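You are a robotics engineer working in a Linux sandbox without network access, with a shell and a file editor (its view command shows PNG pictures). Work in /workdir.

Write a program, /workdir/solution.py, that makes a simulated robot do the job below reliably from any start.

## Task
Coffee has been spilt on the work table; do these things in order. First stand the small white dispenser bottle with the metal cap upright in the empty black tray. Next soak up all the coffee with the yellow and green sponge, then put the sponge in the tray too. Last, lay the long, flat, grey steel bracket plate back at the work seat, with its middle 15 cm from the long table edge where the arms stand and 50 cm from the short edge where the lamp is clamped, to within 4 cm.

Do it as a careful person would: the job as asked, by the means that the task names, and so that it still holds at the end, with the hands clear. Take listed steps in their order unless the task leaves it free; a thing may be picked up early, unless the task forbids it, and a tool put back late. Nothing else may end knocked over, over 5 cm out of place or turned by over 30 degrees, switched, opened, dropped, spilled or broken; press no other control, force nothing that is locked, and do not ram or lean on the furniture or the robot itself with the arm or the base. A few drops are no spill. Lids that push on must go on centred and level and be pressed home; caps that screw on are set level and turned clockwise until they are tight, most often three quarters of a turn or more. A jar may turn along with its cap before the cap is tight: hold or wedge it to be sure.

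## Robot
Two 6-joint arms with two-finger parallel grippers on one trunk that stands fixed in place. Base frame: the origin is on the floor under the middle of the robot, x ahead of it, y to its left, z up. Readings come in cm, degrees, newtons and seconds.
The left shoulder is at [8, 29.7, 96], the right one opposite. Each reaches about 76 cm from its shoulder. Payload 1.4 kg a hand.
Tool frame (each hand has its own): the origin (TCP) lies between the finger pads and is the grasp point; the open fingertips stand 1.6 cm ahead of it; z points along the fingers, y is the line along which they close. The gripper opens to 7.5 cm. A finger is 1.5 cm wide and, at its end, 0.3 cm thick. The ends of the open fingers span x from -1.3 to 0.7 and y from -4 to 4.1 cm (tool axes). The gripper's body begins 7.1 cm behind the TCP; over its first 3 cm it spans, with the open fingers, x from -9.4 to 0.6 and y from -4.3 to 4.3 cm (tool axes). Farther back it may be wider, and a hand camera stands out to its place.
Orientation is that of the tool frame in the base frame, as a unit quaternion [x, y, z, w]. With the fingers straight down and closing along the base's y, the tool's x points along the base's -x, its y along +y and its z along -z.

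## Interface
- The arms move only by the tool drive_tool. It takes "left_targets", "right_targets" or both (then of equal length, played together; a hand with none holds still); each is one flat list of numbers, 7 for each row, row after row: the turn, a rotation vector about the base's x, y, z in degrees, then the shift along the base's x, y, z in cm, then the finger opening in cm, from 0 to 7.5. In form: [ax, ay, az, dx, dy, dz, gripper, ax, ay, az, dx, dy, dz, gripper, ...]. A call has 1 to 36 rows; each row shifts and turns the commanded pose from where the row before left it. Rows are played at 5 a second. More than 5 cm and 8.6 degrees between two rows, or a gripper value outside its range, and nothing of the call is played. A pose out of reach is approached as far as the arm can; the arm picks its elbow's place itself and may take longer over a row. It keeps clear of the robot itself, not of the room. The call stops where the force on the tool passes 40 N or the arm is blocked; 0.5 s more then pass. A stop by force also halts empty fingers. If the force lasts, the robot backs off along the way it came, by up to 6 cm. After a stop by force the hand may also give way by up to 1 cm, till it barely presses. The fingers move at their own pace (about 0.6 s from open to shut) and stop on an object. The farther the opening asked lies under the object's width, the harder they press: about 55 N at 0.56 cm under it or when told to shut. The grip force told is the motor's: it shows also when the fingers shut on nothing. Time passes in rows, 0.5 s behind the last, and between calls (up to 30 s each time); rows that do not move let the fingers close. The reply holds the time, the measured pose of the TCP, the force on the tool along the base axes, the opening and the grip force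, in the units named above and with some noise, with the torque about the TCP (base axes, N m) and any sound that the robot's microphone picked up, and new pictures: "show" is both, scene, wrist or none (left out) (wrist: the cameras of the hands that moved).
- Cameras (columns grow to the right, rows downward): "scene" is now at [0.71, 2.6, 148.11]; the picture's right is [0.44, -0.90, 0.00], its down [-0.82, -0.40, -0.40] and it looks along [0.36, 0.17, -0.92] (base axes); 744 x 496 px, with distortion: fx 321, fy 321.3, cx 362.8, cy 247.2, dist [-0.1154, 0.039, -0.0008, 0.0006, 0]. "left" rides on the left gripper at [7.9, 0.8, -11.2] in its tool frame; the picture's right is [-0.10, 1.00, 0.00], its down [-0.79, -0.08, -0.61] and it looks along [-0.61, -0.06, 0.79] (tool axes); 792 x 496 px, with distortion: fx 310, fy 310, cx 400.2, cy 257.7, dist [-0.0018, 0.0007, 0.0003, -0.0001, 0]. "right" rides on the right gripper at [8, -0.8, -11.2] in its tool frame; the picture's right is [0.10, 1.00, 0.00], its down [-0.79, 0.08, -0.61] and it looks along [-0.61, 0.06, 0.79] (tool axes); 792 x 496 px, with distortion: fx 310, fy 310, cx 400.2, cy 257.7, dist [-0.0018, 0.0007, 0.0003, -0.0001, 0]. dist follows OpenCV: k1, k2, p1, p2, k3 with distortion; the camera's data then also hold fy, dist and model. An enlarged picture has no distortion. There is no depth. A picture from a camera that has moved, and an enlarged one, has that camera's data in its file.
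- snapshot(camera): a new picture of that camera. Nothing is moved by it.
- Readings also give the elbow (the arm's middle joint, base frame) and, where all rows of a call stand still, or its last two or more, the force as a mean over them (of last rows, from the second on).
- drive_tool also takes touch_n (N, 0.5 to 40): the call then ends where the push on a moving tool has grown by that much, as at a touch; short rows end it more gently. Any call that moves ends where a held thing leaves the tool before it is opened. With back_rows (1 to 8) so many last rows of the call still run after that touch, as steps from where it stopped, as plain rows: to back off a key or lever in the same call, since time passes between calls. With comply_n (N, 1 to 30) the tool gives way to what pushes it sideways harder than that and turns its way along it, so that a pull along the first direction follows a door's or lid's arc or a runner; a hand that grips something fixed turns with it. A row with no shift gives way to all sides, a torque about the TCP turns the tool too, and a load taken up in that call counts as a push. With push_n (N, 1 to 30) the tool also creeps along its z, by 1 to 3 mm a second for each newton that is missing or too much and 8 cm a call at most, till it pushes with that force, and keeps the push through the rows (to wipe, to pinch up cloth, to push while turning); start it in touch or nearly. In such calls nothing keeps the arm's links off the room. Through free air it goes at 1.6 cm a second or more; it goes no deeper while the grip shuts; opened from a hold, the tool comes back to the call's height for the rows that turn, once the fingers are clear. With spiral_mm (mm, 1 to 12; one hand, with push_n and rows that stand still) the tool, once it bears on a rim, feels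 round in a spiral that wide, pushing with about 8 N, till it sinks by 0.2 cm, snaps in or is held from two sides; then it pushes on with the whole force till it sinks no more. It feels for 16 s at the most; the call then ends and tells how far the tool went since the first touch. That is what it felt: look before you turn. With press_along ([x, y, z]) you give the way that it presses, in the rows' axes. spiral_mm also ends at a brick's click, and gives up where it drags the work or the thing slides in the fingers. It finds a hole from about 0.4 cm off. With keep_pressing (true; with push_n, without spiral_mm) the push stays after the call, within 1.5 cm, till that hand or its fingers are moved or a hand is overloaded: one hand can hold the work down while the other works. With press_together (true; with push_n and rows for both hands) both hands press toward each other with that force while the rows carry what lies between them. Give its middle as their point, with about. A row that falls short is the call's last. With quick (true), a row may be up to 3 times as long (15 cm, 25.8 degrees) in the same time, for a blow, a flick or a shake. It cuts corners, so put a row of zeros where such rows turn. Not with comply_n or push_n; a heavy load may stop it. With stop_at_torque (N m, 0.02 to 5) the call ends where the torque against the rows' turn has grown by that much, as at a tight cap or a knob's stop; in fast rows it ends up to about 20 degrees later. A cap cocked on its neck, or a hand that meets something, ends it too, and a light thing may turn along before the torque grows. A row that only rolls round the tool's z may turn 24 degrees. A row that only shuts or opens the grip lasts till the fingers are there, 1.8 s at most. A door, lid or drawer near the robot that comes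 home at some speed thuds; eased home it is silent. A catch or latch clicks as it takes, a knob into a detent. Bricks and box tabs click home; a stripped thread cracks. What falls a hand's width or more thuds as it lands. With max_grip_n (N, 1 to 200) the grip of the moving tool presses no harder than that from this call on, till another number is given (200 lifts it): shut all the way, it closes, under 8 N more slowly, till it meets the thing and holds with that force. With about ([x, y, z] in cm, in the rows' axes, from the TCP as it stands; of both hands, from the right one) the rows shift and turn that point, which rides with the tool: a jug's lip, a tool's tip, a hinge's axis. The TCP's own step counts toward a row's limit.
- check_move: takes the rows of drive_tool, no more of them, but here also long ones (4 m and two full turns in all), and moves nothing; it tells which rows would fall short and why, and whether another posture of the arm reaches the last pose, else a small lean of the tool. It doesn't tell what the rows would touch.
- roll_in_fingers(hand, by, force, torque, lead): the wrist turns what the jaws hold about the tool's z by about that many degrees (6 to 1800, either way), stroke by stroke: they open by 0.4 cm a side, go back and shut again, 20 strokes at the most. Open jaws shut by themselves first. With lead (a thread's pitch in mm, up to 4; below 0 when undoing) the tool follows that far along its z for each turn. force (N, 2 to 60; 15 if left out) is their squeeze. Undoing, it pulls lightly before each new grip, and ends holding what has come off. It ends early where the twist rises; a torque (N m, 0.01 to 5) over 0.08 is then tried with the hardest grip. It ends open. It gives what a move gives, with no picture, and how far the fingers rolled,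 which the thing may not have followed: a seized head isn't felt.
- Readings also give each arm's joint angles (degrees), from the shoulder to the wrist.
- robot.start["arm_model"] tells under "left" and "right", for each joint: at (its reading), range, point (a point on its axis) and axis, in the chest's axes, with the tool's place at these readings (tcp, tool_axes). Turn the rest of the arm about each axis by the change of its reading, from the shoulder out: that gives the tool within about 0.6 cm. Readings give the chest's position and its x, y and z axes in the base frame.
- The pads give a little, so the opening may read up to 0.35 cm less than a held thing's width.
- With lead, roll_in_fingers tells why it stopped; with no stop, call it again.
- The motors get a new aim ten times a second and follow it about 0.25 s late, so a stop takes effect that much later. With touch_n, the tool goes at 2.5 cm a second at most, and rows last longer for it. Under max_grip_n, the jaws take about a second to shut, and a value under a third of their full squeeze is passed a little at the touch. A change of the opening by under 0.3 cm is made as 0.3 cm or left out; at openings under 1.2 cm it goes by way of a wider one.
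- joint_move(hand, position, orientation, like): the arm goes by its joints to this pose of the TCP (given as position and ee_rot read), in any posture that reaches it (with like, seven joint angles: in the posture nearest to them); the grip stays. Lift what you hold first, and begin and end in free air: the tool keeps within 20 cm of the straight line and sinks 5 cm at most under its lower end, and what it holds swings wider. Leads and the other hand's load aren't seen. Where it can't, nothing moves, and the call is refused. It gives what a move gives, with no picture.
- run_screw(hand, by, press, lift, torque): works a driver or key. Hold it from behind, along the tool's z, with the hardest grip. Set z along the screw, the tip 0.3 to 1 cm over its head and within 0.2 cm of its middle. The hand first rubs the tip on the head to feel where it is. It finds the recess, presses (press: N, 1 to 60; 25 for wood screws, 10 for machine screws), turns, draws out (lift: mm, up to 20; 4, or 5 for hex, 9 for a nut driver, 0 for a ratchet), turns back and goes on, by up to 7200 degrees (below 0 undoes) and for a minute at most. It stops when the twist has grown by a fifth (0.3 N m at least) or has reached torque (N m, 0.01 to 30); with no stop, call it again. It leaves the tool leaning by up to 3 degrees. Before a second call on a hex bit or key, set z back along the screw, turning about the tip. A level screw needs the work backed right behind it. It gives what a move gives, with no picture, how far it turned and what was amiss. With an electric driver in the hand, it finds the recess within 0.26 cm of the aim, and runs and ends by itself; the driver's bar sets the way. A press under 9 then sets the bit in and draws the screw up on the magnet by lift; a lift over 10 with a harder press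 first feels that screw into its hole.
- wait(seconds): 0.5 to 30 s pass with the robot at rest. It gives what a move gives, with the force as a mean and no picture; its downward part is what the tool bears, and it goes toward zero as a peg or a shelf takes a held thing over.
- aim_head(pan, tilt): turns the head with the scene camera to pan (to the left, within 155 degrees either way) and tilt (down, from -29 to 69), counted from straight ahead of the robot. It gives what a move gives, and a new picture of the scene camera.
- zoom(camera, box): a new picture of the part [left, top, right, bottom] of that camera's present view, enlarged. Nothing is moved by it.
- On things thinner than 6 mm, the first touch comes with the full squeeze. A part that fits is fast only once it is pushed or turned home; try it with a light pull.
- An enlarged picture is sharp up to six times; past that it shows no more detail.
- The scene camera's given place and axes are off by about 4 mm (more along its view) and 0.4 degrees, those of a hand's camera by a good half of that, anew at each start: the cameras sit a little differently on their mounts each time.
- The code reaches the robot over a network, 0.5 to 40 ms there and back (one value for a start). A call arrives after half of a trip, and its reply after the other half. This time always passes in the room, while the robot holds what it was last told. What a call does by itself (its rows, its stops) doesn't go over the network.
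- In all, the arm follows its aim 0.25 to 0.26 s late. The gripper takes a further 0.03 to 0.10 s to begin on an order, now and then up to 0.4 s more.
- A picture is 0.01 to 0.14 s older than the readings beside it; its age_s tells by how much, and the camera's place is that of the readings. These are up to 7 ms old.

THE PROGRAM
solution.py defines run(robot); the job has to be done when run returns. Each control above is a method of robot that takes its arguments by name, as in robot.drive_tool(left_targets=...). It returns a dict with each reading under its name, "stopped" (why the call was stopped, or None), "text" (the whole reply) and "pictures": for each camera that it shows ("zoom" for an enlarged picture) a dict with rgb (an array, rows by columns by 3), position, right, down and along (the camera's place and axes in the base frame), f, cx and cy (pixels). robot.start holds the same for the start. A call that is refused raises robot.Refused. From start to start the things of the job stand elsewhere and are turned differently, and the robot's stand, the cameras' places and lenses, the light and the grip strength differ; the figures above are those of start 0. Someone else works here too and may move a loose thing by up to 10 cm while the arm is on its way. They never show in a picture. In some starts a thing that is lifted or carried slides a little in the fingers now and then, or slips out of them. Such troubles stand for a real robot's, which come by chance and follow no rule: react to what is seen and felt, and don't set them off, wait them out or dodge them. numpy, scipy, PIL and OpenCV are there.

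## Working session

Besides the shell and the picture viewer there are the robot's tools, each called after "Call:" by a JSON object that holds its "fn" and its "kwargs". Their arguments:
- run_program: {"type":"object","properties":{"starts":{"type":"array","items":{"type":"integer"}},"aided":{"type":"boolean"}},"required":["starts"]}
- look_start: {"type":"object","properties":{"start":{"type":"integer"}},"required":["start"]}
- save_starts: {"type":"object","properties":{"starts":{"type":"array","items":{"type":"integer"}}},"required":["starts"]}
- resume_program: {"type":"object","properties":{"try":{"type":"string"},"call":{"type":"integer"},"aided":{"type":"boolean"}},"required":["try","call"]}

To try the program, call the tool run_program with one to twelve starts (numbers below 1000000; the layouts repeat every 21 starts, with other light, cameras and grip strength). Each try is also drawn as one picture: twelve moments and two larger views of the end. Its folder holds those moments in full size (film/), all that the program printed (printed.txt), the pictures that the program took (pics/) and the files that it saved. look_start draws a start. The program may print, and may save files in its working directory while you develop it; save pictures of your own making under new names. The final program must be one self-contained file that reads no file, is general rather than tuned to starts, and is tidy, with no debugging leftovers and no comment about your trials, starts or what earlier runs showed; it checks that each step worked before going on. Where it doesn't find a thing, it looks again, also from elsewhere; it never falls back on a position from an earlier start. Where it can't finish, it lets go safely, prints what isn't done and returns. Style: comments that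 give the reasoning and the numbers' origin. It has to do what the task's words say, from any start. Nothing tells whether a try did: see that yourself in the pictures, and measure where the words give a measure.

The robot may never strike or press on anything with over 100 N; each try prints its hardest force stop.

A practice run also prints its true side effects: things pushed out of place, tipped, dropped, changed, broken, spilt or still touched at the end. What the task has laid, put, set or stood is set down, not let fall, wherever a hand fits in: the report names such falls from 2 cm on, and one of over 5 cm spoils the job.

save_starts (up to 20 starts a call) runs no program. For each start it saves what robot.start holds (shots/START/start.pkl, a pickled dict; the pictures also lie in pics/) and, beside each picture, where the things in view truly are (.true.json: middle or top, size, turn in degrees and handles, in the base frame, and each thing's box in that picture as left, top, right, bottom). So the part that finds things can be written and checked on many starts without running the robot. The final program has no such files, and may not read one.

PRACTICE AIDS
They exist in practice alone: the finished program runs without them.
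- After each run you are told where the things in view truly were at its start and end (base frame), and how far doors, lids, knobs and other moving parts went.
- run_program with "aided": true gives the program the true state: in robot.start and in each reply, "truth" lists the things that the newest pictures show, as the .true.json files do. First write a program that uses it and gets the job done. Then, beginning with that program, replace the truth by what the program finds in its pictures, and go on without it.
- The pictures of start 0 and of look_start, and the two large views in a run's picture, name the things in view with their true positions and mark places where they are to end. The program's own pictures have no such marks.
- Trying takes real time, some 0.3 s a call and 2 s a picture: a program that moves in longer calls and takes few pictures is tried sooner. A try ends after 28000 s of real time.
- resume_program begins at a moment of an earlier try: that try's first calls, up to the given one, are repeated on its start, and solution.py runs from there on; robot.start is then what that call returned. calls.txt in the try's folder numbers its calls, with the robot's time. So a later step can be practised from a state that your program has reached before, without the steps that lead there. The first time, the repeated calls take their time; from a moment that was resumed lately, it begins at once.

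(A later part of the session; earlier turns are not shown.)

```bash
cd /workdir; cat src/p4_plan.py
```

```text
# ------------------------------------------------------------------------------------ planning

LIFT = 4.2          # things are carried this high: 2 cm over the tray's rim, with little way to fall
HOVER = 9.0         # a grip begins and ends this far back along the fingers
BERTH = 1.2         # more room for the sliding sponge, since it would drag along what it brushes

# For each thing: the opening before the grip, the opening asked in the grip, its force, and the
# openings between which it is well held (the bottle's cap, 5.1 wide, lies outside them).
# The sponge is held by a fixed squeeze of 2.5 cm (about 9 N); shut on, it would pop out.
Hold = collections.namedtuple("Hold", "wide narrow force least most")
HOLD = {"bottle": Hold(OPEN, 0.0, 35, 5.25, 6.3),
        "sponge": Hold(OPEN, 4.0, 200, 3.5, 4.7),
        "bracket": Hold(6.2, 0.0, 50, 3.2, 4.4)}


def grips(name, pose=np.eye(4)):
    """The tool's poses in the thing's frame that grip it at such a pose, each with a cost.

    Tilt is for reach; it ends where the hand's camera would meet the table.
    """
    if lying(pose):          # the bottle: the more nearly from its cap's side, the easier it is stood up
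        for tilt, yaw, skew, roll in grid(range(40, 136, 5), range(0, 360, 90), (0, -10, 10), (0, 180)):
            place = turn(z=yaw) @ shift(-0.7, 0, 5 if tilt < 90 else 4)
            yield place @ pointing(skew, tilt) @ turn(z=roll), tilt / 12 + abs(skew) / 12
    elif name == "bottle":          # by the body's flat sides, above its centre of mass
        for tilt, yaw, skew in grid(range(0, 61, 5), range(0, 360, 90), (0, -10, 10)):
            cost = abs(tilt - 15) / 30 + abs(skew) / 12
            yield shift(z=max(5, tilt / 10)) @ pointing(yaw + skew, tilt), cost
    else:          # across the width; the tips just over the table, or on it for the thin plate
        if name == "bracket":          # off its middle only where there is no room for that
            spots = [(0, 0.0, 0), (-3.5, 0.0, 6), (3.5, 0.0, 6)]
        else:          # higher up if it leans on a rim
            spots = [(0, 0.7, 0)] if upright(pose) else [(0, 0.7, 0), (0, 1.6, 3)]
        tilts = (0, 10, 20, 30, 35, 40, 45)
        for (along, height, cost), tilt, yaw in itertools.product(spots, tilts, (0, 180)):
            tip = apply(pointing(0, tilt), [0.7, 0, FINGERTIP])          # the fingers' lowest corner
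            place = shift(along if height else along - tip[0], 0, height - tip[2])
            yield turn(z=yaw) @ place @ pointing(0, tilt), tilt / 25 + cost


def lifted(pose):
    return shift(z=LIFT) @ pose


def worth(gap):
    """The merit of so much room. The first centimetre counts most, as that is what the arms are off by."""
    return 2 * np.log(np.clip(gap, 0.01, 3.5))


def under_sponge(poses, spots):
    """How far each spot lies inside the rim of the sponge's sole, at each pose.

    The sole's corners are rounded by 1 cm, and the fingers' squeeze narrows it to about 5 cm.
    """
    out = abs((spots - poses[:, None, :3, 3]) @ poses[:, :3, :2]) - np.divide([SPONGE[0], 5], 2) + 1
    return 1 - np.linalg.norm(np.maximum(out, 0), axis=-1) - np.minimum(out.max(-1), 0)


class Table:
    """What is known of the table and the things on it, and the plans that follow from it."""

    def __init__(self):
        self.near = self.right = None          # x of the edge by the arms, y of the edge by the lamp
        self.things = {}                       # the last seen pose of each thing
        self.spill = self.wet = None           # the points that the coffee covered, and still covers
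        self.caution = 0.0                     # how much wider than known things are taken to be on a way
        self.misses = []                       # the tool's poses of grips that did not come off

    @property
    def seat(self):
        return standing(self.near + SEAT[0], self.right + SEAT[1], 0)

    def in_place(self, name):
        if name == "bracket":          # of the 4 cm allowed, 1.5 are left for the camera's error
            return apart(self.things[name], self.seat) < 2.5
        # What stands level within the tray's outline is on its floor; 0.5 cm are left for the camera.
        points = apply(inverse(self.things["tray"]) @ self.things[name], skin(SIZES[name]))[:, :2]
        return upright(self.things[name]) and (abs(points) < np.divide(TRAY[:2], 2) + 0.5).all()

    def obstacles(self, but=None):
        boxes = [(pose, SIZES[name]) for name, pose in self.things.items() if name not in (but, "tray")]
        if "lamp" in self.things:
            boxes.append((self.things["lamp"], (2 * POLE_RADIUS, 2 * POLE_RADIUS, 60)))
        if "tray" in self.things:
            tray, (long, wide, high) = self.things["tray"], TRAY
            for side in (-0.5, 0.5):
                boxes += [(tray @ shift(x=side * (long - TRAY_WALL)), (TRAY_WALL, wide, high)),
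                          (tray @ shift(y=side * (wide - TRAY_WALL)), (long, TRAY_WALL, high))]
        return boxes

    def room(self, hand, poses, name=None, grip=None, pad=0.0):
        """The arm's room at these poses with the thing in this grip, if other things were so much wider.

        An empty hand keeps 3 cm over the table, where small tools lie about.
        """
        boxes = [(pose, np.add(size, [2 * pad, 2 * pad, 0])) for pose, size in self.obstacles(name)]
        if name:
            return room(hand, poses, SIZES[name][1], boxes, apply(inverse(grip), skin(SIZES[name])))
        return room(hand, poses, OPEN, [*boxes, (standing(60, 40, 0), (100, 200, 3.0))])

    def ease(self, hand, name, poses):
        """How well the open hand can come to these grips and leave them; minus infinity if it cannot."""
        ways = [poses, lifted(poses), poses @ shift(z=-HOVER / 2), poses @ shift(z=-HOVER)]
        slack = np.min([posture(hand, way)[0] for way in ways], axis=0)
        reached, has = slack > 0.4, np.zeros(len(poses))
        if reached.any():
            has[reached] = np.min([room(hand, way[reached], HOLD[name].wide, self.obstacles(name))
                                   for way in ways], axis=0)
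        return np.where(has > 0.4, worth(has) + np.log(np.clip(slack, 0.01, 8)), -np.inf)

    def way(self, hand, start, goal, name=None, grip=None):
        """The poses of a free way, or None. A load rises only where there is no other way."""
        if name:
            choices = [[stepped(pose, [0, 0, yaw, x, y, z]) for pose in line(start, goal, 4)
                        for x, y, yaw in grid([-8, -4, 0, 5], [-6, 0, 6], [-40, 0, 40])] for z in (0, 4)]
        else:
            choices = [[shift(*by) @ pose for pose in line(start, goal, 5)
                        for by in grid([-14, -7, 0, 7], [-7, 0, 7], [0, 7])]
                       + [outstretched(hand, heading, 21) for heading in range(-60, 61, 15)]]
        ways = (route(start, goal, vias, functools.partial(self.room, hand, name=name, grip=grip, pad=pad))
                for pad in sorted({self.caution, 0.0}, reverse=True) for vias in choices)
        return next(filter(None, ways), None)

    def places(self, name, poses, merits):
        """Of these places, those where the thing fits, with its room there added to their merit."""
        points = np.array([apply(pose, skin(SIZES[name])) for pose in poses])
        gaps = gaps_to([STAND, *self.obstacles(name)], points).min(1)
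        return [(pose, merit + worth(gap)) for pose, merit, gap in zip(poses, merits, gaps) if gap > 0.7]

    def sponge_places(self):
        floor = self.things["tray"] @ shift(z=TRAY_FLOOR)
        spots = grid(np.arange(-6, 6.1, 1), [-2.5, 0, 2.5], range(0, 360, 15))
        return self.places("sponge", [floor @ standing(*spot, 0) for spot in spots], np.zeros(len(spots)))

    def bottle_places(self):
        """The places at the tray's ends, each the better the more easily the sponge can go beside it."""
        places = []
        for x, y in grid([-6, 6], [-2.5, 0, 2.5]):
            spot = self.things["tray"] @ shift(x, y, TRAY_FLOOR)
            later = copy.copy(self)
            later.things = {**self.things, "bottle": spot}
            poses, merits = map(np.array, zip(*later.sponge_places()))
            outlook = max((merits + later.ease(hand, "sponge", poses @ grip)).max() - cost
                          for hand in BASES for grip, cost in list(grips("sponge"))[::2])
            poses = [spot @ turn(z=yaw) for yaw in range(0, 360, 15)]
            places += self.places("bottle", poses, [max(outlook, -40)] * len(poses))
        return places

    def bracket_places(self):
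        spots = grid([-1.2, 0, 1.2], [-1.2, 0, 1.2], range(0, 360, 10))
        return self.places("bracket", [self.seat @ standing(*spot, 0) for spot in spots],
                           -np.hypot(spots[:, 0], spots[:, 1]))

    def stops(self, name, aim):
        """Free places on the bare strip along the near edge; the nearer to the aim, the better."""
        poses = [standing(self.near + x, self.right + y, yaw)
                 for x, y, yaw in grid([12, 18, 24], range(20, 69, 6), range(0, 360, 30))]
        if name == "bottle":          # it is moved while the coffee is still there
            poses = [pose for pose in poses if np.linalg.norm(self.spill - pose[:3, 3], axis=1).min() > 7]
        merits, thing = [-20 - apart(pose, aim) / 10 for pose in poses], self.things[name]
        if lying(thing):          # it may first have to be laid where a hand gets at it from the cap's side
            laid = np.array(poses) @ shift(*-apply(thing, [0, 0, BOTTLE[2] / 2])[:2], -TABLE) @ thing
            outlook = np.max([self.ease(hand, name, laid @ grip) for hand in BASES
                              for grip, cost in grips(name, thing) if cost < 4], axis=0)
            poses, merits = [*poses, *laid], [*merits, *(2 * outlook - 50)]
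        return self.places(name, poses, merits)

    def destinations(self, name):
        """The places where the thing is to go. Far less wanted: stops on the way, to change the grip."""
        if name == "bracket":
            return self.bracket_places() + self.stops(name, self.seat)
        places = self.bottle_places() if name == "bottle" else self.sponge_places()
        return places + self.stops(name, self.things["tray"])

    def ranked(self, hand, name, start, grip, places):
        """The best few of the places that the hand reaches from start with this grip, with their merits."""
        if not places:
            return []
        poses, merits = map(np.array, zip(*places))
        merits = merits + self.ease(hand, name, poses @ grip)
        # The farther the thing has to be turned, the harder it is to find a way for it.
        merits -= Rotation.from_matrix((poses @ grip)[:, :3, :3] @ start[:3, :3].T).magnitude() / 2
        return [(merits[k], poses[k]) for k in np.argsort(-merits)[:4] if merits[k] > -np.inf]

    def takes(self, name):
        """The merits, hands and grips that can take the thing and bring it to its place, the best first."""
        thing, places, plans = self.things[name], self.destinations(name), []
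        options, costs = map(np.array, zip(*grips(name, thing)))
        for hand in BASES:
            merits = 1.5 * self.ease(hand, name, thing @ options) - costs
            for miss in self.misses:          # rather try another way than the same again
                merits -= [max(2 - length(miss, pose) / 4, 0) for pose in thing @ options]
            plans += [(merits[k] + more, hand, options[k], place)
                      for k in np.argsort(-merits)[:20] if merits[k] > -np.inf
                      for more, place in self.ranked(hand, name, thing @ options[k], options[k], places)[:1]]
        for merit, hand, grip, place in sorted(plans, key=lambda plan: -plan[0])[:12]:
            if (self.way(hand, PARKED[hand], thing @ grip @ shift(z=-HOVER))
                    and self.way(hand, lifted(thing @ grip), lifted(place @ grip), name, grip)):
                yield merit, hand, grip

    def lanes_at(self, hand, grip, yaw):
        """The tool's way that sweeps the sponge, so turned, over the coffee; and the share that it covers.

        A spot counts in full from 1.5 cm inside the sponge's rim, since that much the hand may be off.
        """
        spots = self.wet
        frame = standing(*spots.mean(0)[:2], yaw)
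        across, along, _ = apply(inverse(frame), spots).T
        # The sponge goes broadside on and 2.2 cm past the rim; lanes overlap by 4 cm at least.
        half = max(np.ptp(across) / 2 - SPONGE[0] / 2 + 2.2, 0)
        middles = across.min() + np.ptp(across) / 2 + np.linspace(-half, half, int(np.ceil(half / 2.75)) + 1)
        way = []
        for number, middle in enumerate(middles):
            ends = along[abs(across - middle) < SPONGE[0] / 2]
            for stop in np.linspace(ends.min() - 1, ends.max() + 1, 9)[::(-1) ** number] if len(ends) else ():
                # Where the tray or the bracket is near, the lane swerves round it.
                sides = middle + np.array(sorted(np.arange(-3, 3.1, 0.5), key=abs))
                poses = [frame @ shift(side, stop) @ grip for side in sides]
                free = self.room(hand, poses, "sponge", grip, BERTH) > 1
                way += [poses[free.argmax()]] if free.any() else []
        if not way:
            return way, 0.0
        return way, np.clip(under_sponge(way @ inverse(grip), spots).max(0) / 1.5, 0, 1).mean()

    def lanes(self, hand, grip):
        """The best of these ways, and its share: one that covers all, is short and leaves room."""
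        best = (-np.inf, None, 0.0)
        for yaw in range(0, 360, 15):
            way, share = self.lanes_at(hand, grip, yaw)
            links = np.array([pose for a, b in zip(way, way[1:]) for pose in line(a, b, 4)])
            rooms = self.room(hand, links, "sponge", grip, BERTH) if len(links) else np.zeros(1)
            if rooms.min() > 0.3:
                slack = min(posture(hand, links)[0].min(), 20)
                merit = 100 * share + worth(rooms).mean() + slack / 10 - len(way) / 9
                best = max(best, (merit, way, share), key=lambda plan: plan[0])
        return best[1:]

    def wiping_takes(self):
        """The takes of the sponge, ranked also by the coffee they get at: 2 % are worth a change of grip."""
        def rank(take):
            merit, hand, grip = take
            slanting = grip[2, 2] > -0.8          # by over 35 degrees: such fingertips may dig into the table
            return merit + 1000 * self.lanes(hand, grip)[1] - 20 * slanting

        return iter(sorted(self.takes("sponge"), key=rank, reverse=True))

    def dab(self, hand, grip, spots, pad, yaw):
        """A short stroke that ends with the sponge on the spots, coming head-on to whatever is near them."""
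        steps = np.arange(-4.5, 4.6, 0.5)
        ends = np.array([standing(*(spots.mean(0)[:2] + [x, y]), yaw + by)
                         for x, y, by in grid(steps, steps, range(-90, 91, 15))])
        ends = ends[self.room(hand, ends @ grip, "sponge", grip, pad) > 0.3]
        if not len(ends):
            return None
        inside = under_sponge(ends, spots).min(1)
        # Cover is given up only for room to the things; the robot keeps clear of itself anyway.
        has = self.room(hand, ends @ grip, "sponge", grip, pad + 2) + 2
        merits = np.minimum(np.minimum(inside, has), 2.2) + 0.02 * (inside + np.minimum(has, 3))
        end = ends[merits.argmax()] @ grip
        strokes = [line(shift(5 * np.cos(way), 5 * np.sin(way)) @ end, end, 4)
                   for way in np.radians(range(0, 360, 20))]
        return list(max(strokes, key=lambda poses: worth(self.room(hand, poses, "sponge", grip, pad)).sum()))
```

View /workdir/runs/035_start333/film.png

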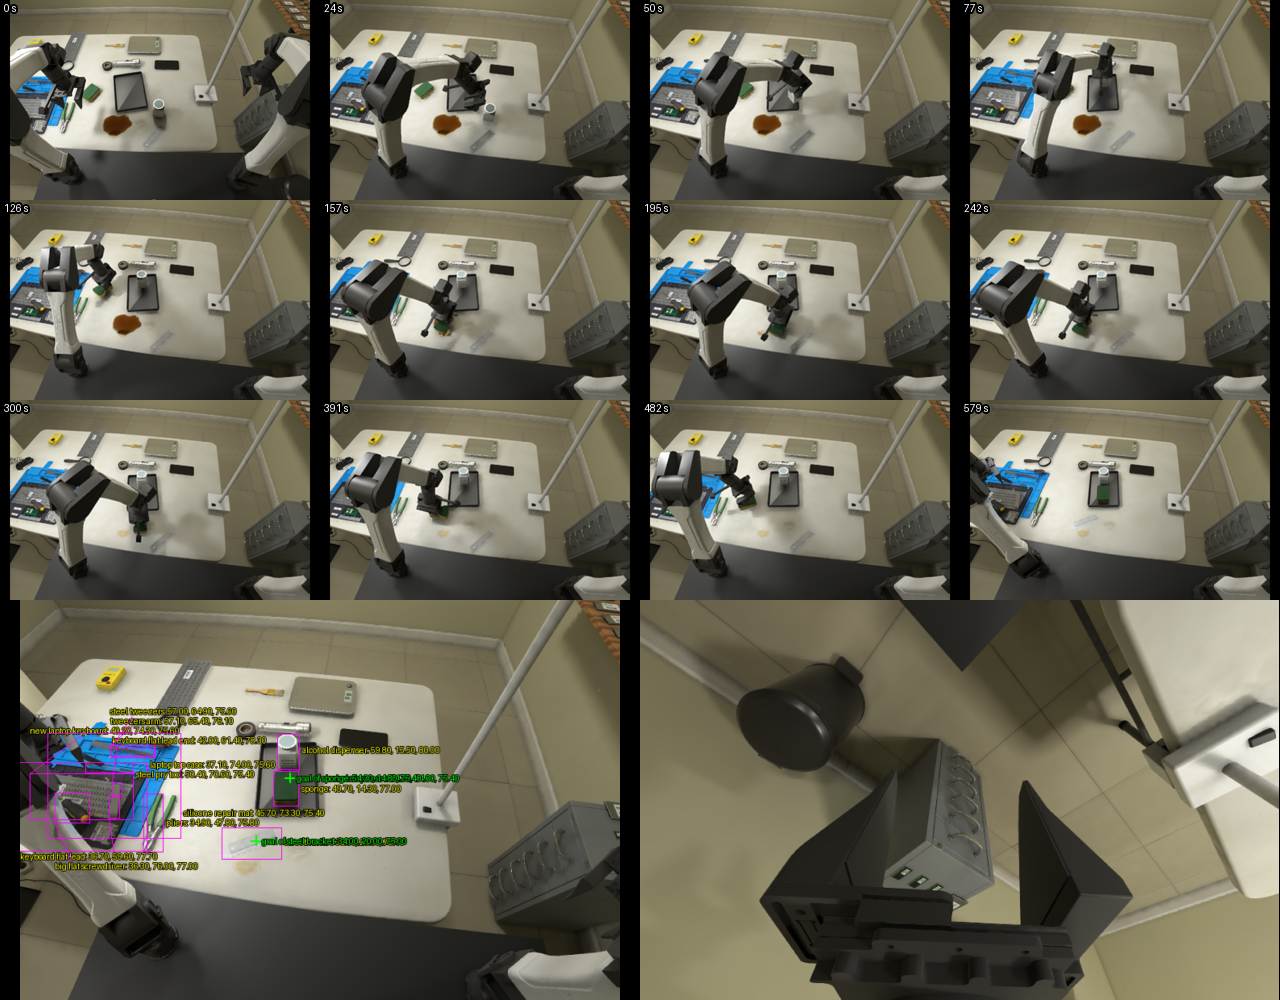

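```bash
cd /workdir; sed -n '375,590p' runs/035_start333/log.txt | grep -v '  wipe' | cut -c1-110 | awk 'NR<=125'
```

```text
    . l 2 [31.8 12.9 76.9] [-3.6  0.4 -0.   0.2 -1.8  1.1] 4.1 [-0.1, -4.6, 5.8]
    . l 2 [31.9 13.3 77. ] [-5.  -0.3 -0.3  0.5 -2.4  1.1] 4.1 [1.8, -7.1, 2.1]
    . l 8 [31.3 15.2 81.4] [-1.3  0.7  0.2 -0.1 -0.6 -0.1] 4.11 [-0.6, -0.9, -2.6]
    . l 1 [31.6 15.6 81.6] [ 0.  -0.2 -0.1  0.2 -0.1  0.1] 4.11 [1.6, -1.9, -1.8]
dab 71 [36.2 17.4] [33.2 16.4] -165 0.4
    . l 3 [31.5 15.  81.8] [ 0.2 -0.9 -0.1  0.3  0.1  0.3] 4.11 [-1.5, 1.5, -0.6]
    . l 3 [31.4 14.  81.7] [ 0.3 -0.9 -0.2  0.3  0.2  0.2] 4.11 [4.5, -0.3, 0.8]
    . l 3 [31.2 13.1 81.6] [ 0.2 -0.7 -0.2  0.3  0.2  0.1] 4.11 [-2.3, 1.7, -2.0]
    . l 3 [31.1 12.  81.5] [ 0.2 -0.8 -0.2  0.4  0.1 -0. ] 4.11 [-1.1, 2.4, 0.1]
    . l 4 [31.6 11.5 79.1] [ 0.2 -0.8 -0.2  0.5  0.1  0.3] 4.11 [0.6, -0.4, 0.7]
    . l 1 [31.2 11.4 78.8] [ 0.2 -0.3  0.1  0.2  0.   0. ] 4.11 [2.5, -1.8, 0.2]
    . l 4 [31.3 11.3 77. ] [ 0.1 -0.4  0.1  0.2 -0.1  0.8] 4.13 [-0.5, 1.2, 7.4]
    . l 3 [31.5 11.8 76.9] [-1.6  0.6 -0.4 -0.4 -1.1  0.6] 4.13 [-1.6, -3.1, 6.3]
    . l 3 [32.4 12.9 76.8] [-2.5  0.6 -0.6 -0.3 -1.4  0.7] 4.13 [-1.4, -3.3, 6.2]
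    . l 3 [33.  13.8 76.8] [-3.6  1.1 -0.6 -0.5 -1.9  0.7] 4.11 [-2.9, -4.3, 6.6]
    . l 4 [32.9 15.6 78. ] [ 0.3  1.2  0.2 -0.7 -0.1 -0.8] 4.11 [-1.4, -0.7, -2.9]
    . l 2 [33.7 15.8 78.9] [ 0.3 -0.4 -0.1  0.1  0.1  0.1] 4.11 [2.0, -2.4, -2.1]
    . l 4 [34.3 15.5 77.3] [-0.4 -1.8 -0.1  0.7 -0.2  1.2] 4.13 [-1.1, 0.4, 4.9]
    . l 3 [33.9 14.7 77.2] [ 0.4 -2.5  0.1  1.2  0.4  1.2] 4.11 [0.6, 1.9, 4.1]
    . l 3 [33.3 13.3 77.1] [ 0.7 -3.2  0.3  1.5  0.5  1.2] 4.13 [-0.3, 3.4, 4.7]
    . l 3 [32.5 11.9 77.1] [ 0.5 -3.4  0.2  1.5  0.5  1.2] 4.13 [-0.4, 3.8, 4.3]
    . l 5 [31.4 12.  78.7] [ 1.2 -1.  -0.   0.4  0.6 -0.1] 4.11 [0.1, 1.7, -1.7]
    . l 2 [31.  11.4 78.9] [-0.   0.1 -0.1  0.  -0.   0.1] 4.11 [-0.9, 0.8, -1.9]
    . l 4 [31.6 10.8 77.2] [-0.9 -0.9 -0.1  0.5 -0.6  1.3] 4.13 [-2.1, 2.6, 6.1]
    . l 3 [32.  11.5 77.1] [-2.3 -0.2 -0.3  0.1 -1.3  1.3] 4.13 [-1.7, -2.2, 4.2]
    . l 3 [33.  12.8 77. ] [-2.7 -0.5 -0.5  0.3 -1.5  1.2] 4.13 [-0.8, -2.3, 4.0]
    . l 3 [33.8 14.2 77. ] [-2.8 -0.6 -0.4  0.3 -1.6  1.2] 4.13 [-2.5, -1.3, 4.3]
    . l 5 [33.3 15.2 78.9] [-1.1  0.9 -0.1 -0.3 -0.6  0.1] 4.11 [-0.2, -0.8, -3.1]
    . l 1 [33.8 15.7 79. ] [ 0.  -0.3  0.   0.3 -0.   0.2] 4.11 [-0.8, 0.2, -0.4]
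    . l 1 [33.6 15.8 78.8] [ 0.  -0.2 -0.   0.   0.1 -0. ] 4.11 [-1.3, 0.1, -1.8]
    . l 4 [34.  15.5 77. ] [-0.5 -1.3 -0.1  0.5 -0.2  1.2] 4.13 [-1.6, 0.2, 6.2]
    . l 3 [33.8 14.9 76.9] [ 0.9 -2.3  0.2  1.1  0.6  1.1] 4.13 [-1.0, 4.6, 7.1]
    . l 3 [33.2 13.6 76.9] [ 1.3 -3.2  0.3  1.4  0.8  1.1] 4.11 [-0.5, 3.8, 5.8]
    . l 3 [32.5 12.1 76.9] [ 1.1 -3.6  0.3  1.4  0.7  1.1] 4.13 [-2.3, 5.9, 5.6]
    . l 5 [31.  12.1 78.5] [ 1.3 -0.4 -0.1 -0.   0.7 -0.3] 4.11 [1.9, -1.3, -3.3]
    . l 2 [31.1 11.3 78.8] [-0.3 -0.   0.3  0.  -0.1  0. ] 4.11 [-1.7, 3.1, -2.0]
    . l 4 [31.6 10.8 77.2] [-1.4 -1.2  0.3  0.6 -0.6  1.3] 4.13 [-0.1, -0.1, 5.0]
    . l 3 [32.  11.4 77.1] [-2.9 -0.2 -0.1  0.1 -1.5  1.3] 4.13 [-1.9, -2.3, 3.6]
    . l 3 [33.  12.7 77.1] [-3.3 -0.5 -0.1  0.3 -1.6  1.3] 4.13 [-0.6, -2.2, 3.9]
    . l 3 [33.9 14.1 77. ] [-3.4 -0.8  0.   0.3 -1.6  1.2] 4.13 [-2.8, -1.4, 2.8]
    . l 5 [33.3 15.1 78.8] [-1.6  0.6  0.3 -0.3 -0.7  0. ] 4.11 [-0.5, 0.2, -1.6]
    . l 2 [33.6 15.8 78.9] [ 0.3 -0.1  0.   0.1  0.1  0.1] 4.11 [-0.1, -1.4, -2.2]
    . l 4 [34.3 15.5 77.2] [-0.4 -1.6  0.1  0.7 -0.3  1.3] 4.13 [-2.0, -0.1, 3.9]
    . l 3 [34.  14.7 77.1] [ 0.6 -2.5  0.2  1.3  0.4  1.3] 4.13 [1.8, 1.6, 4.4]
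    . l 3 [33.3 13.3 77.1] [ 0.8 -3.   0.2  1.4  0.5  1.3] 4.13 [0.9, 2.9, 3.3]
    . l 3 [32.6 11.9 77. ] [ 0.8 -3.5  0.3  1.5  0.5  1.2] 4.13 [0.1, 3.4, 4.5]
    . l 9 [31.4 12.  81.5] [ 1.4 -0.6 -0.1  0.3  0.6  0. ] 4.11 [-0.3, 0.5, -2.8]
    . l 1 [31.1 11.3 81.6] [ 0.  -0.1 -0.1  0.1 -0.1  0.1] 4.11 [0.8, 0.7, -2.3]
dab 33 [36.3 21.3] [34.8 23.3] -90 0.6
    . l 3 [31.  12.3 81.7] [-0.7 -0.1 -0.9  0.1 -0.6  0.2] 4.11 [3.5, -3.4, -3.2]
    . l 3 [30.9 13.8 81.6] [-0.7 -0.1 -0.7  0.1 -0.6  0.1] 4.11 [2.8, -2.2, -1.1]
    . l 3 [30.9 15.2 81.6] [-0.7 -0.6 -0.6  0.1 -0.7  0.1] 4.11 [2.1, -2.0, -2.0]
    . l 3 [30.9 16.8 81.5] [-0.7 -0.6 -0.4  0.2 -0.6  0. ] 4.11 [0.0, -0.7, -1.3]
    . l 3 [30.7 18.3 81.5] [-0.7 -0.7 -0.7  0.1 -0.7  0. ] 4.11 [5.3, -2.2, -2.2]
    . l 3 [30.5 19.8 81.5] [-0.2 -0.4 -0.4  0.  -0.6 -0. ] 4.11 [2.1, -2.0, -2.1]
    . l 3 [30.6 21.3 81.5] [-0.4 -0.7 -0.5  0.2 -0.7  0. ] 4.11 [2.3, -1.9, -1.3]
    . l 3 [30.6 22.8 81.5] [-0.3 -0.8 -0.8  0.3 -0.7  0. ] 4.11 [1.7, -0.2, -1.8]
    . l 3 [30.4 24.3 81.5] [ 0.1 -0.9 -0.6  0.2 -0.7 -0. ] 4.11 [3.4, -0.8, -2.8]
    . l 4 [30.9 24.  79.1] [-0.2 -1.5 -0.1  0.4 -0.5  0.3] 4.11 [0.0, 0.9, 2.4]
    . l 1 [30.4 24.2 78.7] [ 0.2  0.2 -0.1 -0.2 -0.2 -0.1] 4.11 [-3.3, -0.1, 0.6]
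    . l 4 [30.8 24.2 76.6] [ 0.1 -0.4 -0.1  0.3 -0.3  0.8] 4.13 [-2.7, 0.4, 12.8]
    . l 3 [30.9 24.  76.8] [ 0.6  2.4 -0.2 -1.2  0.1  0.5] 4.11 [-4.6, 1.6, 9.2]
    . l 3 [31.  24.  76.9] [ 1.4  5.3 -0.4 -2.6  0.6  0.4] 4.1 [-6.0, 3.7, 9.5]
    . l 3 [31.6 23.8 77. ] [ 2.2  7.5 -0.8 -3.6  1.1  0.2] 4.08 [-9.4, 4.1, 9.2]
    . l 3 [34.5 23.1 78.1] [ 1.1  1.6 -0.3 -0.7  0.3 -0.7] 4.11 [1.1, 1.2, -3.4]
    . l 2 [35.2 22.7 78.8] [-0.1  0.2  0.2 -0.1 -0.1 -0. ] 4.11 [-3.0, 3.3, -2.3]
    . l 2 [35.4 22.6 78. ] [-0.2 -0.4  0.1  0.2 -0.2  0.7] 4.11 [-0.2, 1.4, 3.6]
    . l 3 [34.4 23.  77.5] [-0.4 -1.3  0.4  0.7 -0.4  0.4] 4.11 [3.8, -1.4, -1.9]
    . l 3 [33.1 23.4 77.4] [-0.5 -1.9  0.5  1.  -0.5  0.4] 4.11 [4.1, -1.5, -0.8]
    . l 3 [31.7 23.9 77.4] [-0.6 -2.3  0.6  1.2 -0.6  0.5] 4.11 [2.8, -1.6, -0.9]
    . l 3 [30.6 24.2 78.8] [-0.2 -0.5  0.4  0.1 -0.3  0. ] 4.11 [1.2, -0.7, -2.5]
    . l 3 [31.3 24.  77.5] [-0.5 -1.7  0.6  0.8 -0.4  0.8] 4.11 [0.6, -1.5, 2.7]
    . l 3 [31.9 23.8 77.2] [-0.2  0.   0.3 -0.2 -0.1  0.6] 4.11 [-3.6, 2.0, 3.0]
    . l 3 [33.4 23.3 77.1] [-0.1  0.2  0.2 -0.3 -0.   0.7] 4.11 [-3.0, 2.6, 2.6]
    . l 3 [34.7 22.8 77. ] [-0.1  0.7  0.1 -0.5  0.1  0.7] 4.13 [-3.9, 2.0, 3.1]
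    . l 4 [35.2 22.7 78.8] [-0.2 -0.   0.1 -0.1 -0.1 -0. ] 4.11 [1.1, 0.4, -2.4]
    . l 4 [35.5 22.5 77.2] [-0.4 -0.6 -0.1  0.3 -0.3  1.1] 4.11 [-1.1, 0.9, 4.7]
    . l 3 [35.2 22.6 76.9] [-1.  -3.   0.2  1.6 -0.7  0.9] 4.13 [3.6, -1.1, 2.4]
    . l 3 [34.6 22.9 77. ] [-1.6 -5.1  0.5  2.5 -1.   1. ] 4.13 [4.0, -2.5, 1.4]
    . l 3 [32.7 23.6 77.1] [-1.4 -4.2  0.7  2.2 -0.8  0.8] 4.13 [2.4, -1.3, 1.1]
    . l 4 [30.6 24.1 78.9] [-0.6 -0.3  0.5  0.1 -0.4  0.1] 4.11 [-0.3, -1.3, -2.8]
    . l 1 [30.7 24.4 78.9] [-0.2 -0.3  0.1  0.1 -0.1  0.1] 4.11 [-1.0, -0.2, -2.1]
    . l 3 [31.4 24.2 77.2] [-0.4 -1.4  0.   0.8 -0.2  0.8] 4.13 [0.2, -2.5, 4.2]
    . l 3 [31.7 24.  76.9] [ 0.   0.8 -0.2 -0.4  0.1  0.6] 4.13 [-4.6, 3.4, 3.1]
    . l 3 [32.  23.8 76.8] [ 0.6  3.4 -0.5 -1.6  0.5  0.7] 4.1 [-5.1, 3.1, 6.6]
    . l 3 [32.4 23.7 76.9] [ 1.6  6.1 -0.6 -2.9  1.   0.8] 4.1 [-6.9, 3.1, 6.9]
    . l 4 [35.1 23.  78.7] [ 0.6  0.4 -0.4 -0.1  0.3 -0.1] 4.11 [1.0, 0.5, -3.5]
    . l 1 [35.2 22.8 78.8] [-0.1  0.1 -0.1  0.   0.   0. ] 4.11 [1.4, 0.3, -2.4]
    . l 3 [35.4 22.6 77.4] [-0.3 -0.5 -0.1  0.2 -0.1  0.8] 4.11 [0.1, -0.2, 2.8]
    . l 3 [35.1 22.8 77.2] [-0.8 -2.6  0.1  1.5 -0.6  0.7] 4.13 [4.0, -0.9, 0.7]
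    . l 3 [34.  23.2 77.2] [-1.  -3.6  0.4  1.9 -0.7  0.8] 4.13 [3.2, -2.1, -0.3]
    . l 3 [32.4 23.8 77.1] [-1.  -3.6  0.4  1.9 -0.7  0.7] 4.11 [2.1, -1.4, 1.4]
    . l 8 [30.7 24.2 81.6] [-0.4 -0.5  0.3  0.2 -0.3  0.1] 4.11 [-1.3, -1.0, -3.2]
dab 2 [36.6 23.6] [36.6 25.1] -90 2.5
    . l 2 [32.2 24.7 81.8] [-0.5 -1.4  0.3  0.4 -0.4  0.3] 4.11 [-3.9, -0.2, 0.9]
    . l 4 [32.9 24.4 79.4] [-0.6 -1.6  0.2  0.8 -0.2  0.6] 4.11 [-0.7, -0.8, 3.5]
    . l 2 [32.1 24.4 78.8] [-0.3 -0.2  0.1  0.1 -0.1 -0. ] 4.11 [0.4, -0.3, 1.3]
    . l 3 [32.2 24.4 76.9] [-0.3 -0.2 -0.   0.1 -0.2  0.4] 4.13 [-1.1, -0.2, 6.9]
    . l 3 [32.5 24.6 76.8] [ 0.1  2.4 -0.2 -1.3 -0.   0.3] 4.13 [-4.8, -1.0, 6.7]
    . l 3 [32.7 24.6 76.9] [ 0.3  5.4 -0.8 -2.7  0.   0.4] 4.1 [-6.6, -0.8, 9.2]
    . l 3 [33.4 24.6 76.9] [ 0.3  7.7 -1.2 -3.7  0.   0.1] 4.1 [-7.6, 1.1, 6.7]
    . l 3 [35.7 24.4 77.9] [-0.3  3.1 -0.6 -1.4 -0.2 -0.9] 4.11 [-0.6, 1.0, -4.7]
    . l 3 [37.1 24.6 78.7] [ 0.1 -0.1  0.1  0.   0.  -0.1] 4.11 [-0.6, -0.3, -2.7]
    . l 2 [38.  24.4 78.2] [-0.2 -2.2  0.2  0.9 -0.1  0.9] 4.11 [-0.7, 0.2, 2.1]
    . l 3 [36.7 24.5 77.6] [-0.2 -2.4  0.5  1.2 -0.1  0.5] 4.11 [3.3, -0.4, -0.7]
    . l 3 [35.1 24.6 77.5] [-0.3 -2.5  0.8  1.3  0.   0.5] 4.11 [2.7, 0.7, -1.9]
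    . l 3 [33.6 24.6 77.5] [-0.4 -3.1  0.7  1.5  0.   0.6] 4.11 [4.1, -0.7, -2.9]
    . l 3 [32.9 24.7 79. ] [-0.1 -1.8  0.7  0.8  0.1  0.2] 4.11 [-0.1, 0.5, -2.6]
    . l 2 [32.4 24.7 79. ] [ 0.2 -0.7  0.2  0.3  0.1  0.2] 4.11 [-2.9, 0.9, -1.0]
    . l 1 [32.3 24.6 79. ] [ 0.2 -0.4  0.2  0.2  0.   0.2] 4.11 [-2.0, 2.6, 0.6]
    . l 3 [32.5 24.5 77.4] [ 0.1 -0.8  0.1  0.4 -0.1  0.5] 4.11 [-2.7, -0.2, 3.2]
    . l 3 [33.  24.5 77.1] [ 0.5  1.1 -0.3 -0.7 -0.1  0.3] 4.11 [-4.5, -0.7, 2.8]
    . l 3 [34.6 24.5 77. ] [ 0.4  1.4 -0.6 -0.8 -0.1  0.4] 4.11 [-4.1, -0.3, 3.9]
    . l 3 [36.  24.4 76.9] [ 0.5  2.  -0.6 -1.1 -0.1  0.4] 4.11 [-3.8, 0.2, 4.2]
    . l 4 [36.8 24.4 78.4] [ 0.3  0.7 -0.5 -0.3 -0.2 -0.3] 4.11 [0.6, -0.7, -3.4]
    . l 1 [37.1 24.5 78.8] [ 0.2  0.1 -0.  -0.  -0.1  0. ] 4.11 [0.7, -0.2, -2.2]
    . l 4 [37.8 24.4 77.3] [-0.1 -1.4  0.1  0.7 -0.2  1. ] 4.11 [0.7, -0.6, 2.3]
    . l 3 [37.3 24.4 77.1] [-0.3 -3.5  0.3  1.9 -0.2  0.9] 4.13 [5.5, 0.1, 0.6]
    . l 3 [35.8 24.4 77.1] [-0.5 -4.   0.5  2.  -0.1  0.9] 4.11 [5.3, 0.1, 0.0]
    . l 3 [34.  24.5 77.1] [-0.5 -3.5  0.5  1.9 -0.1  0.8] 4.11 [3.3, 1.0, -0.4]
    . l 4 [32.  24.7 78.9] [ 0.1  0.   0.4 -0.   0.2  0.1] 4.11 [0.9, 0.8, -2.4]
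    . l 4 [32.7 24.6 77.3] [-0.1 -1.4  0.4  0.6  0.   1. ] 4.11 [-0.3, -0.2, 3.6]
    . l 3 [33.1 24.7 76.9] [ 0.2  0.9  0.2 -0.7  0.1  0.8] 4.13 [-4.5, 0.4, 3.7]
    . l 3 [34.2 24.7 76.8] [ 0.3  2.1 -0.2 -1.3  0.1  0.8] 4.11 [-5.5, 0.0, 5.0]
    . l 3 [34.7 24.8 76.8] [ 0.5  4.8 -0.7 -2.4  0.2  1. ] 4.1 [-7.5, 0.1, 7.4]
```

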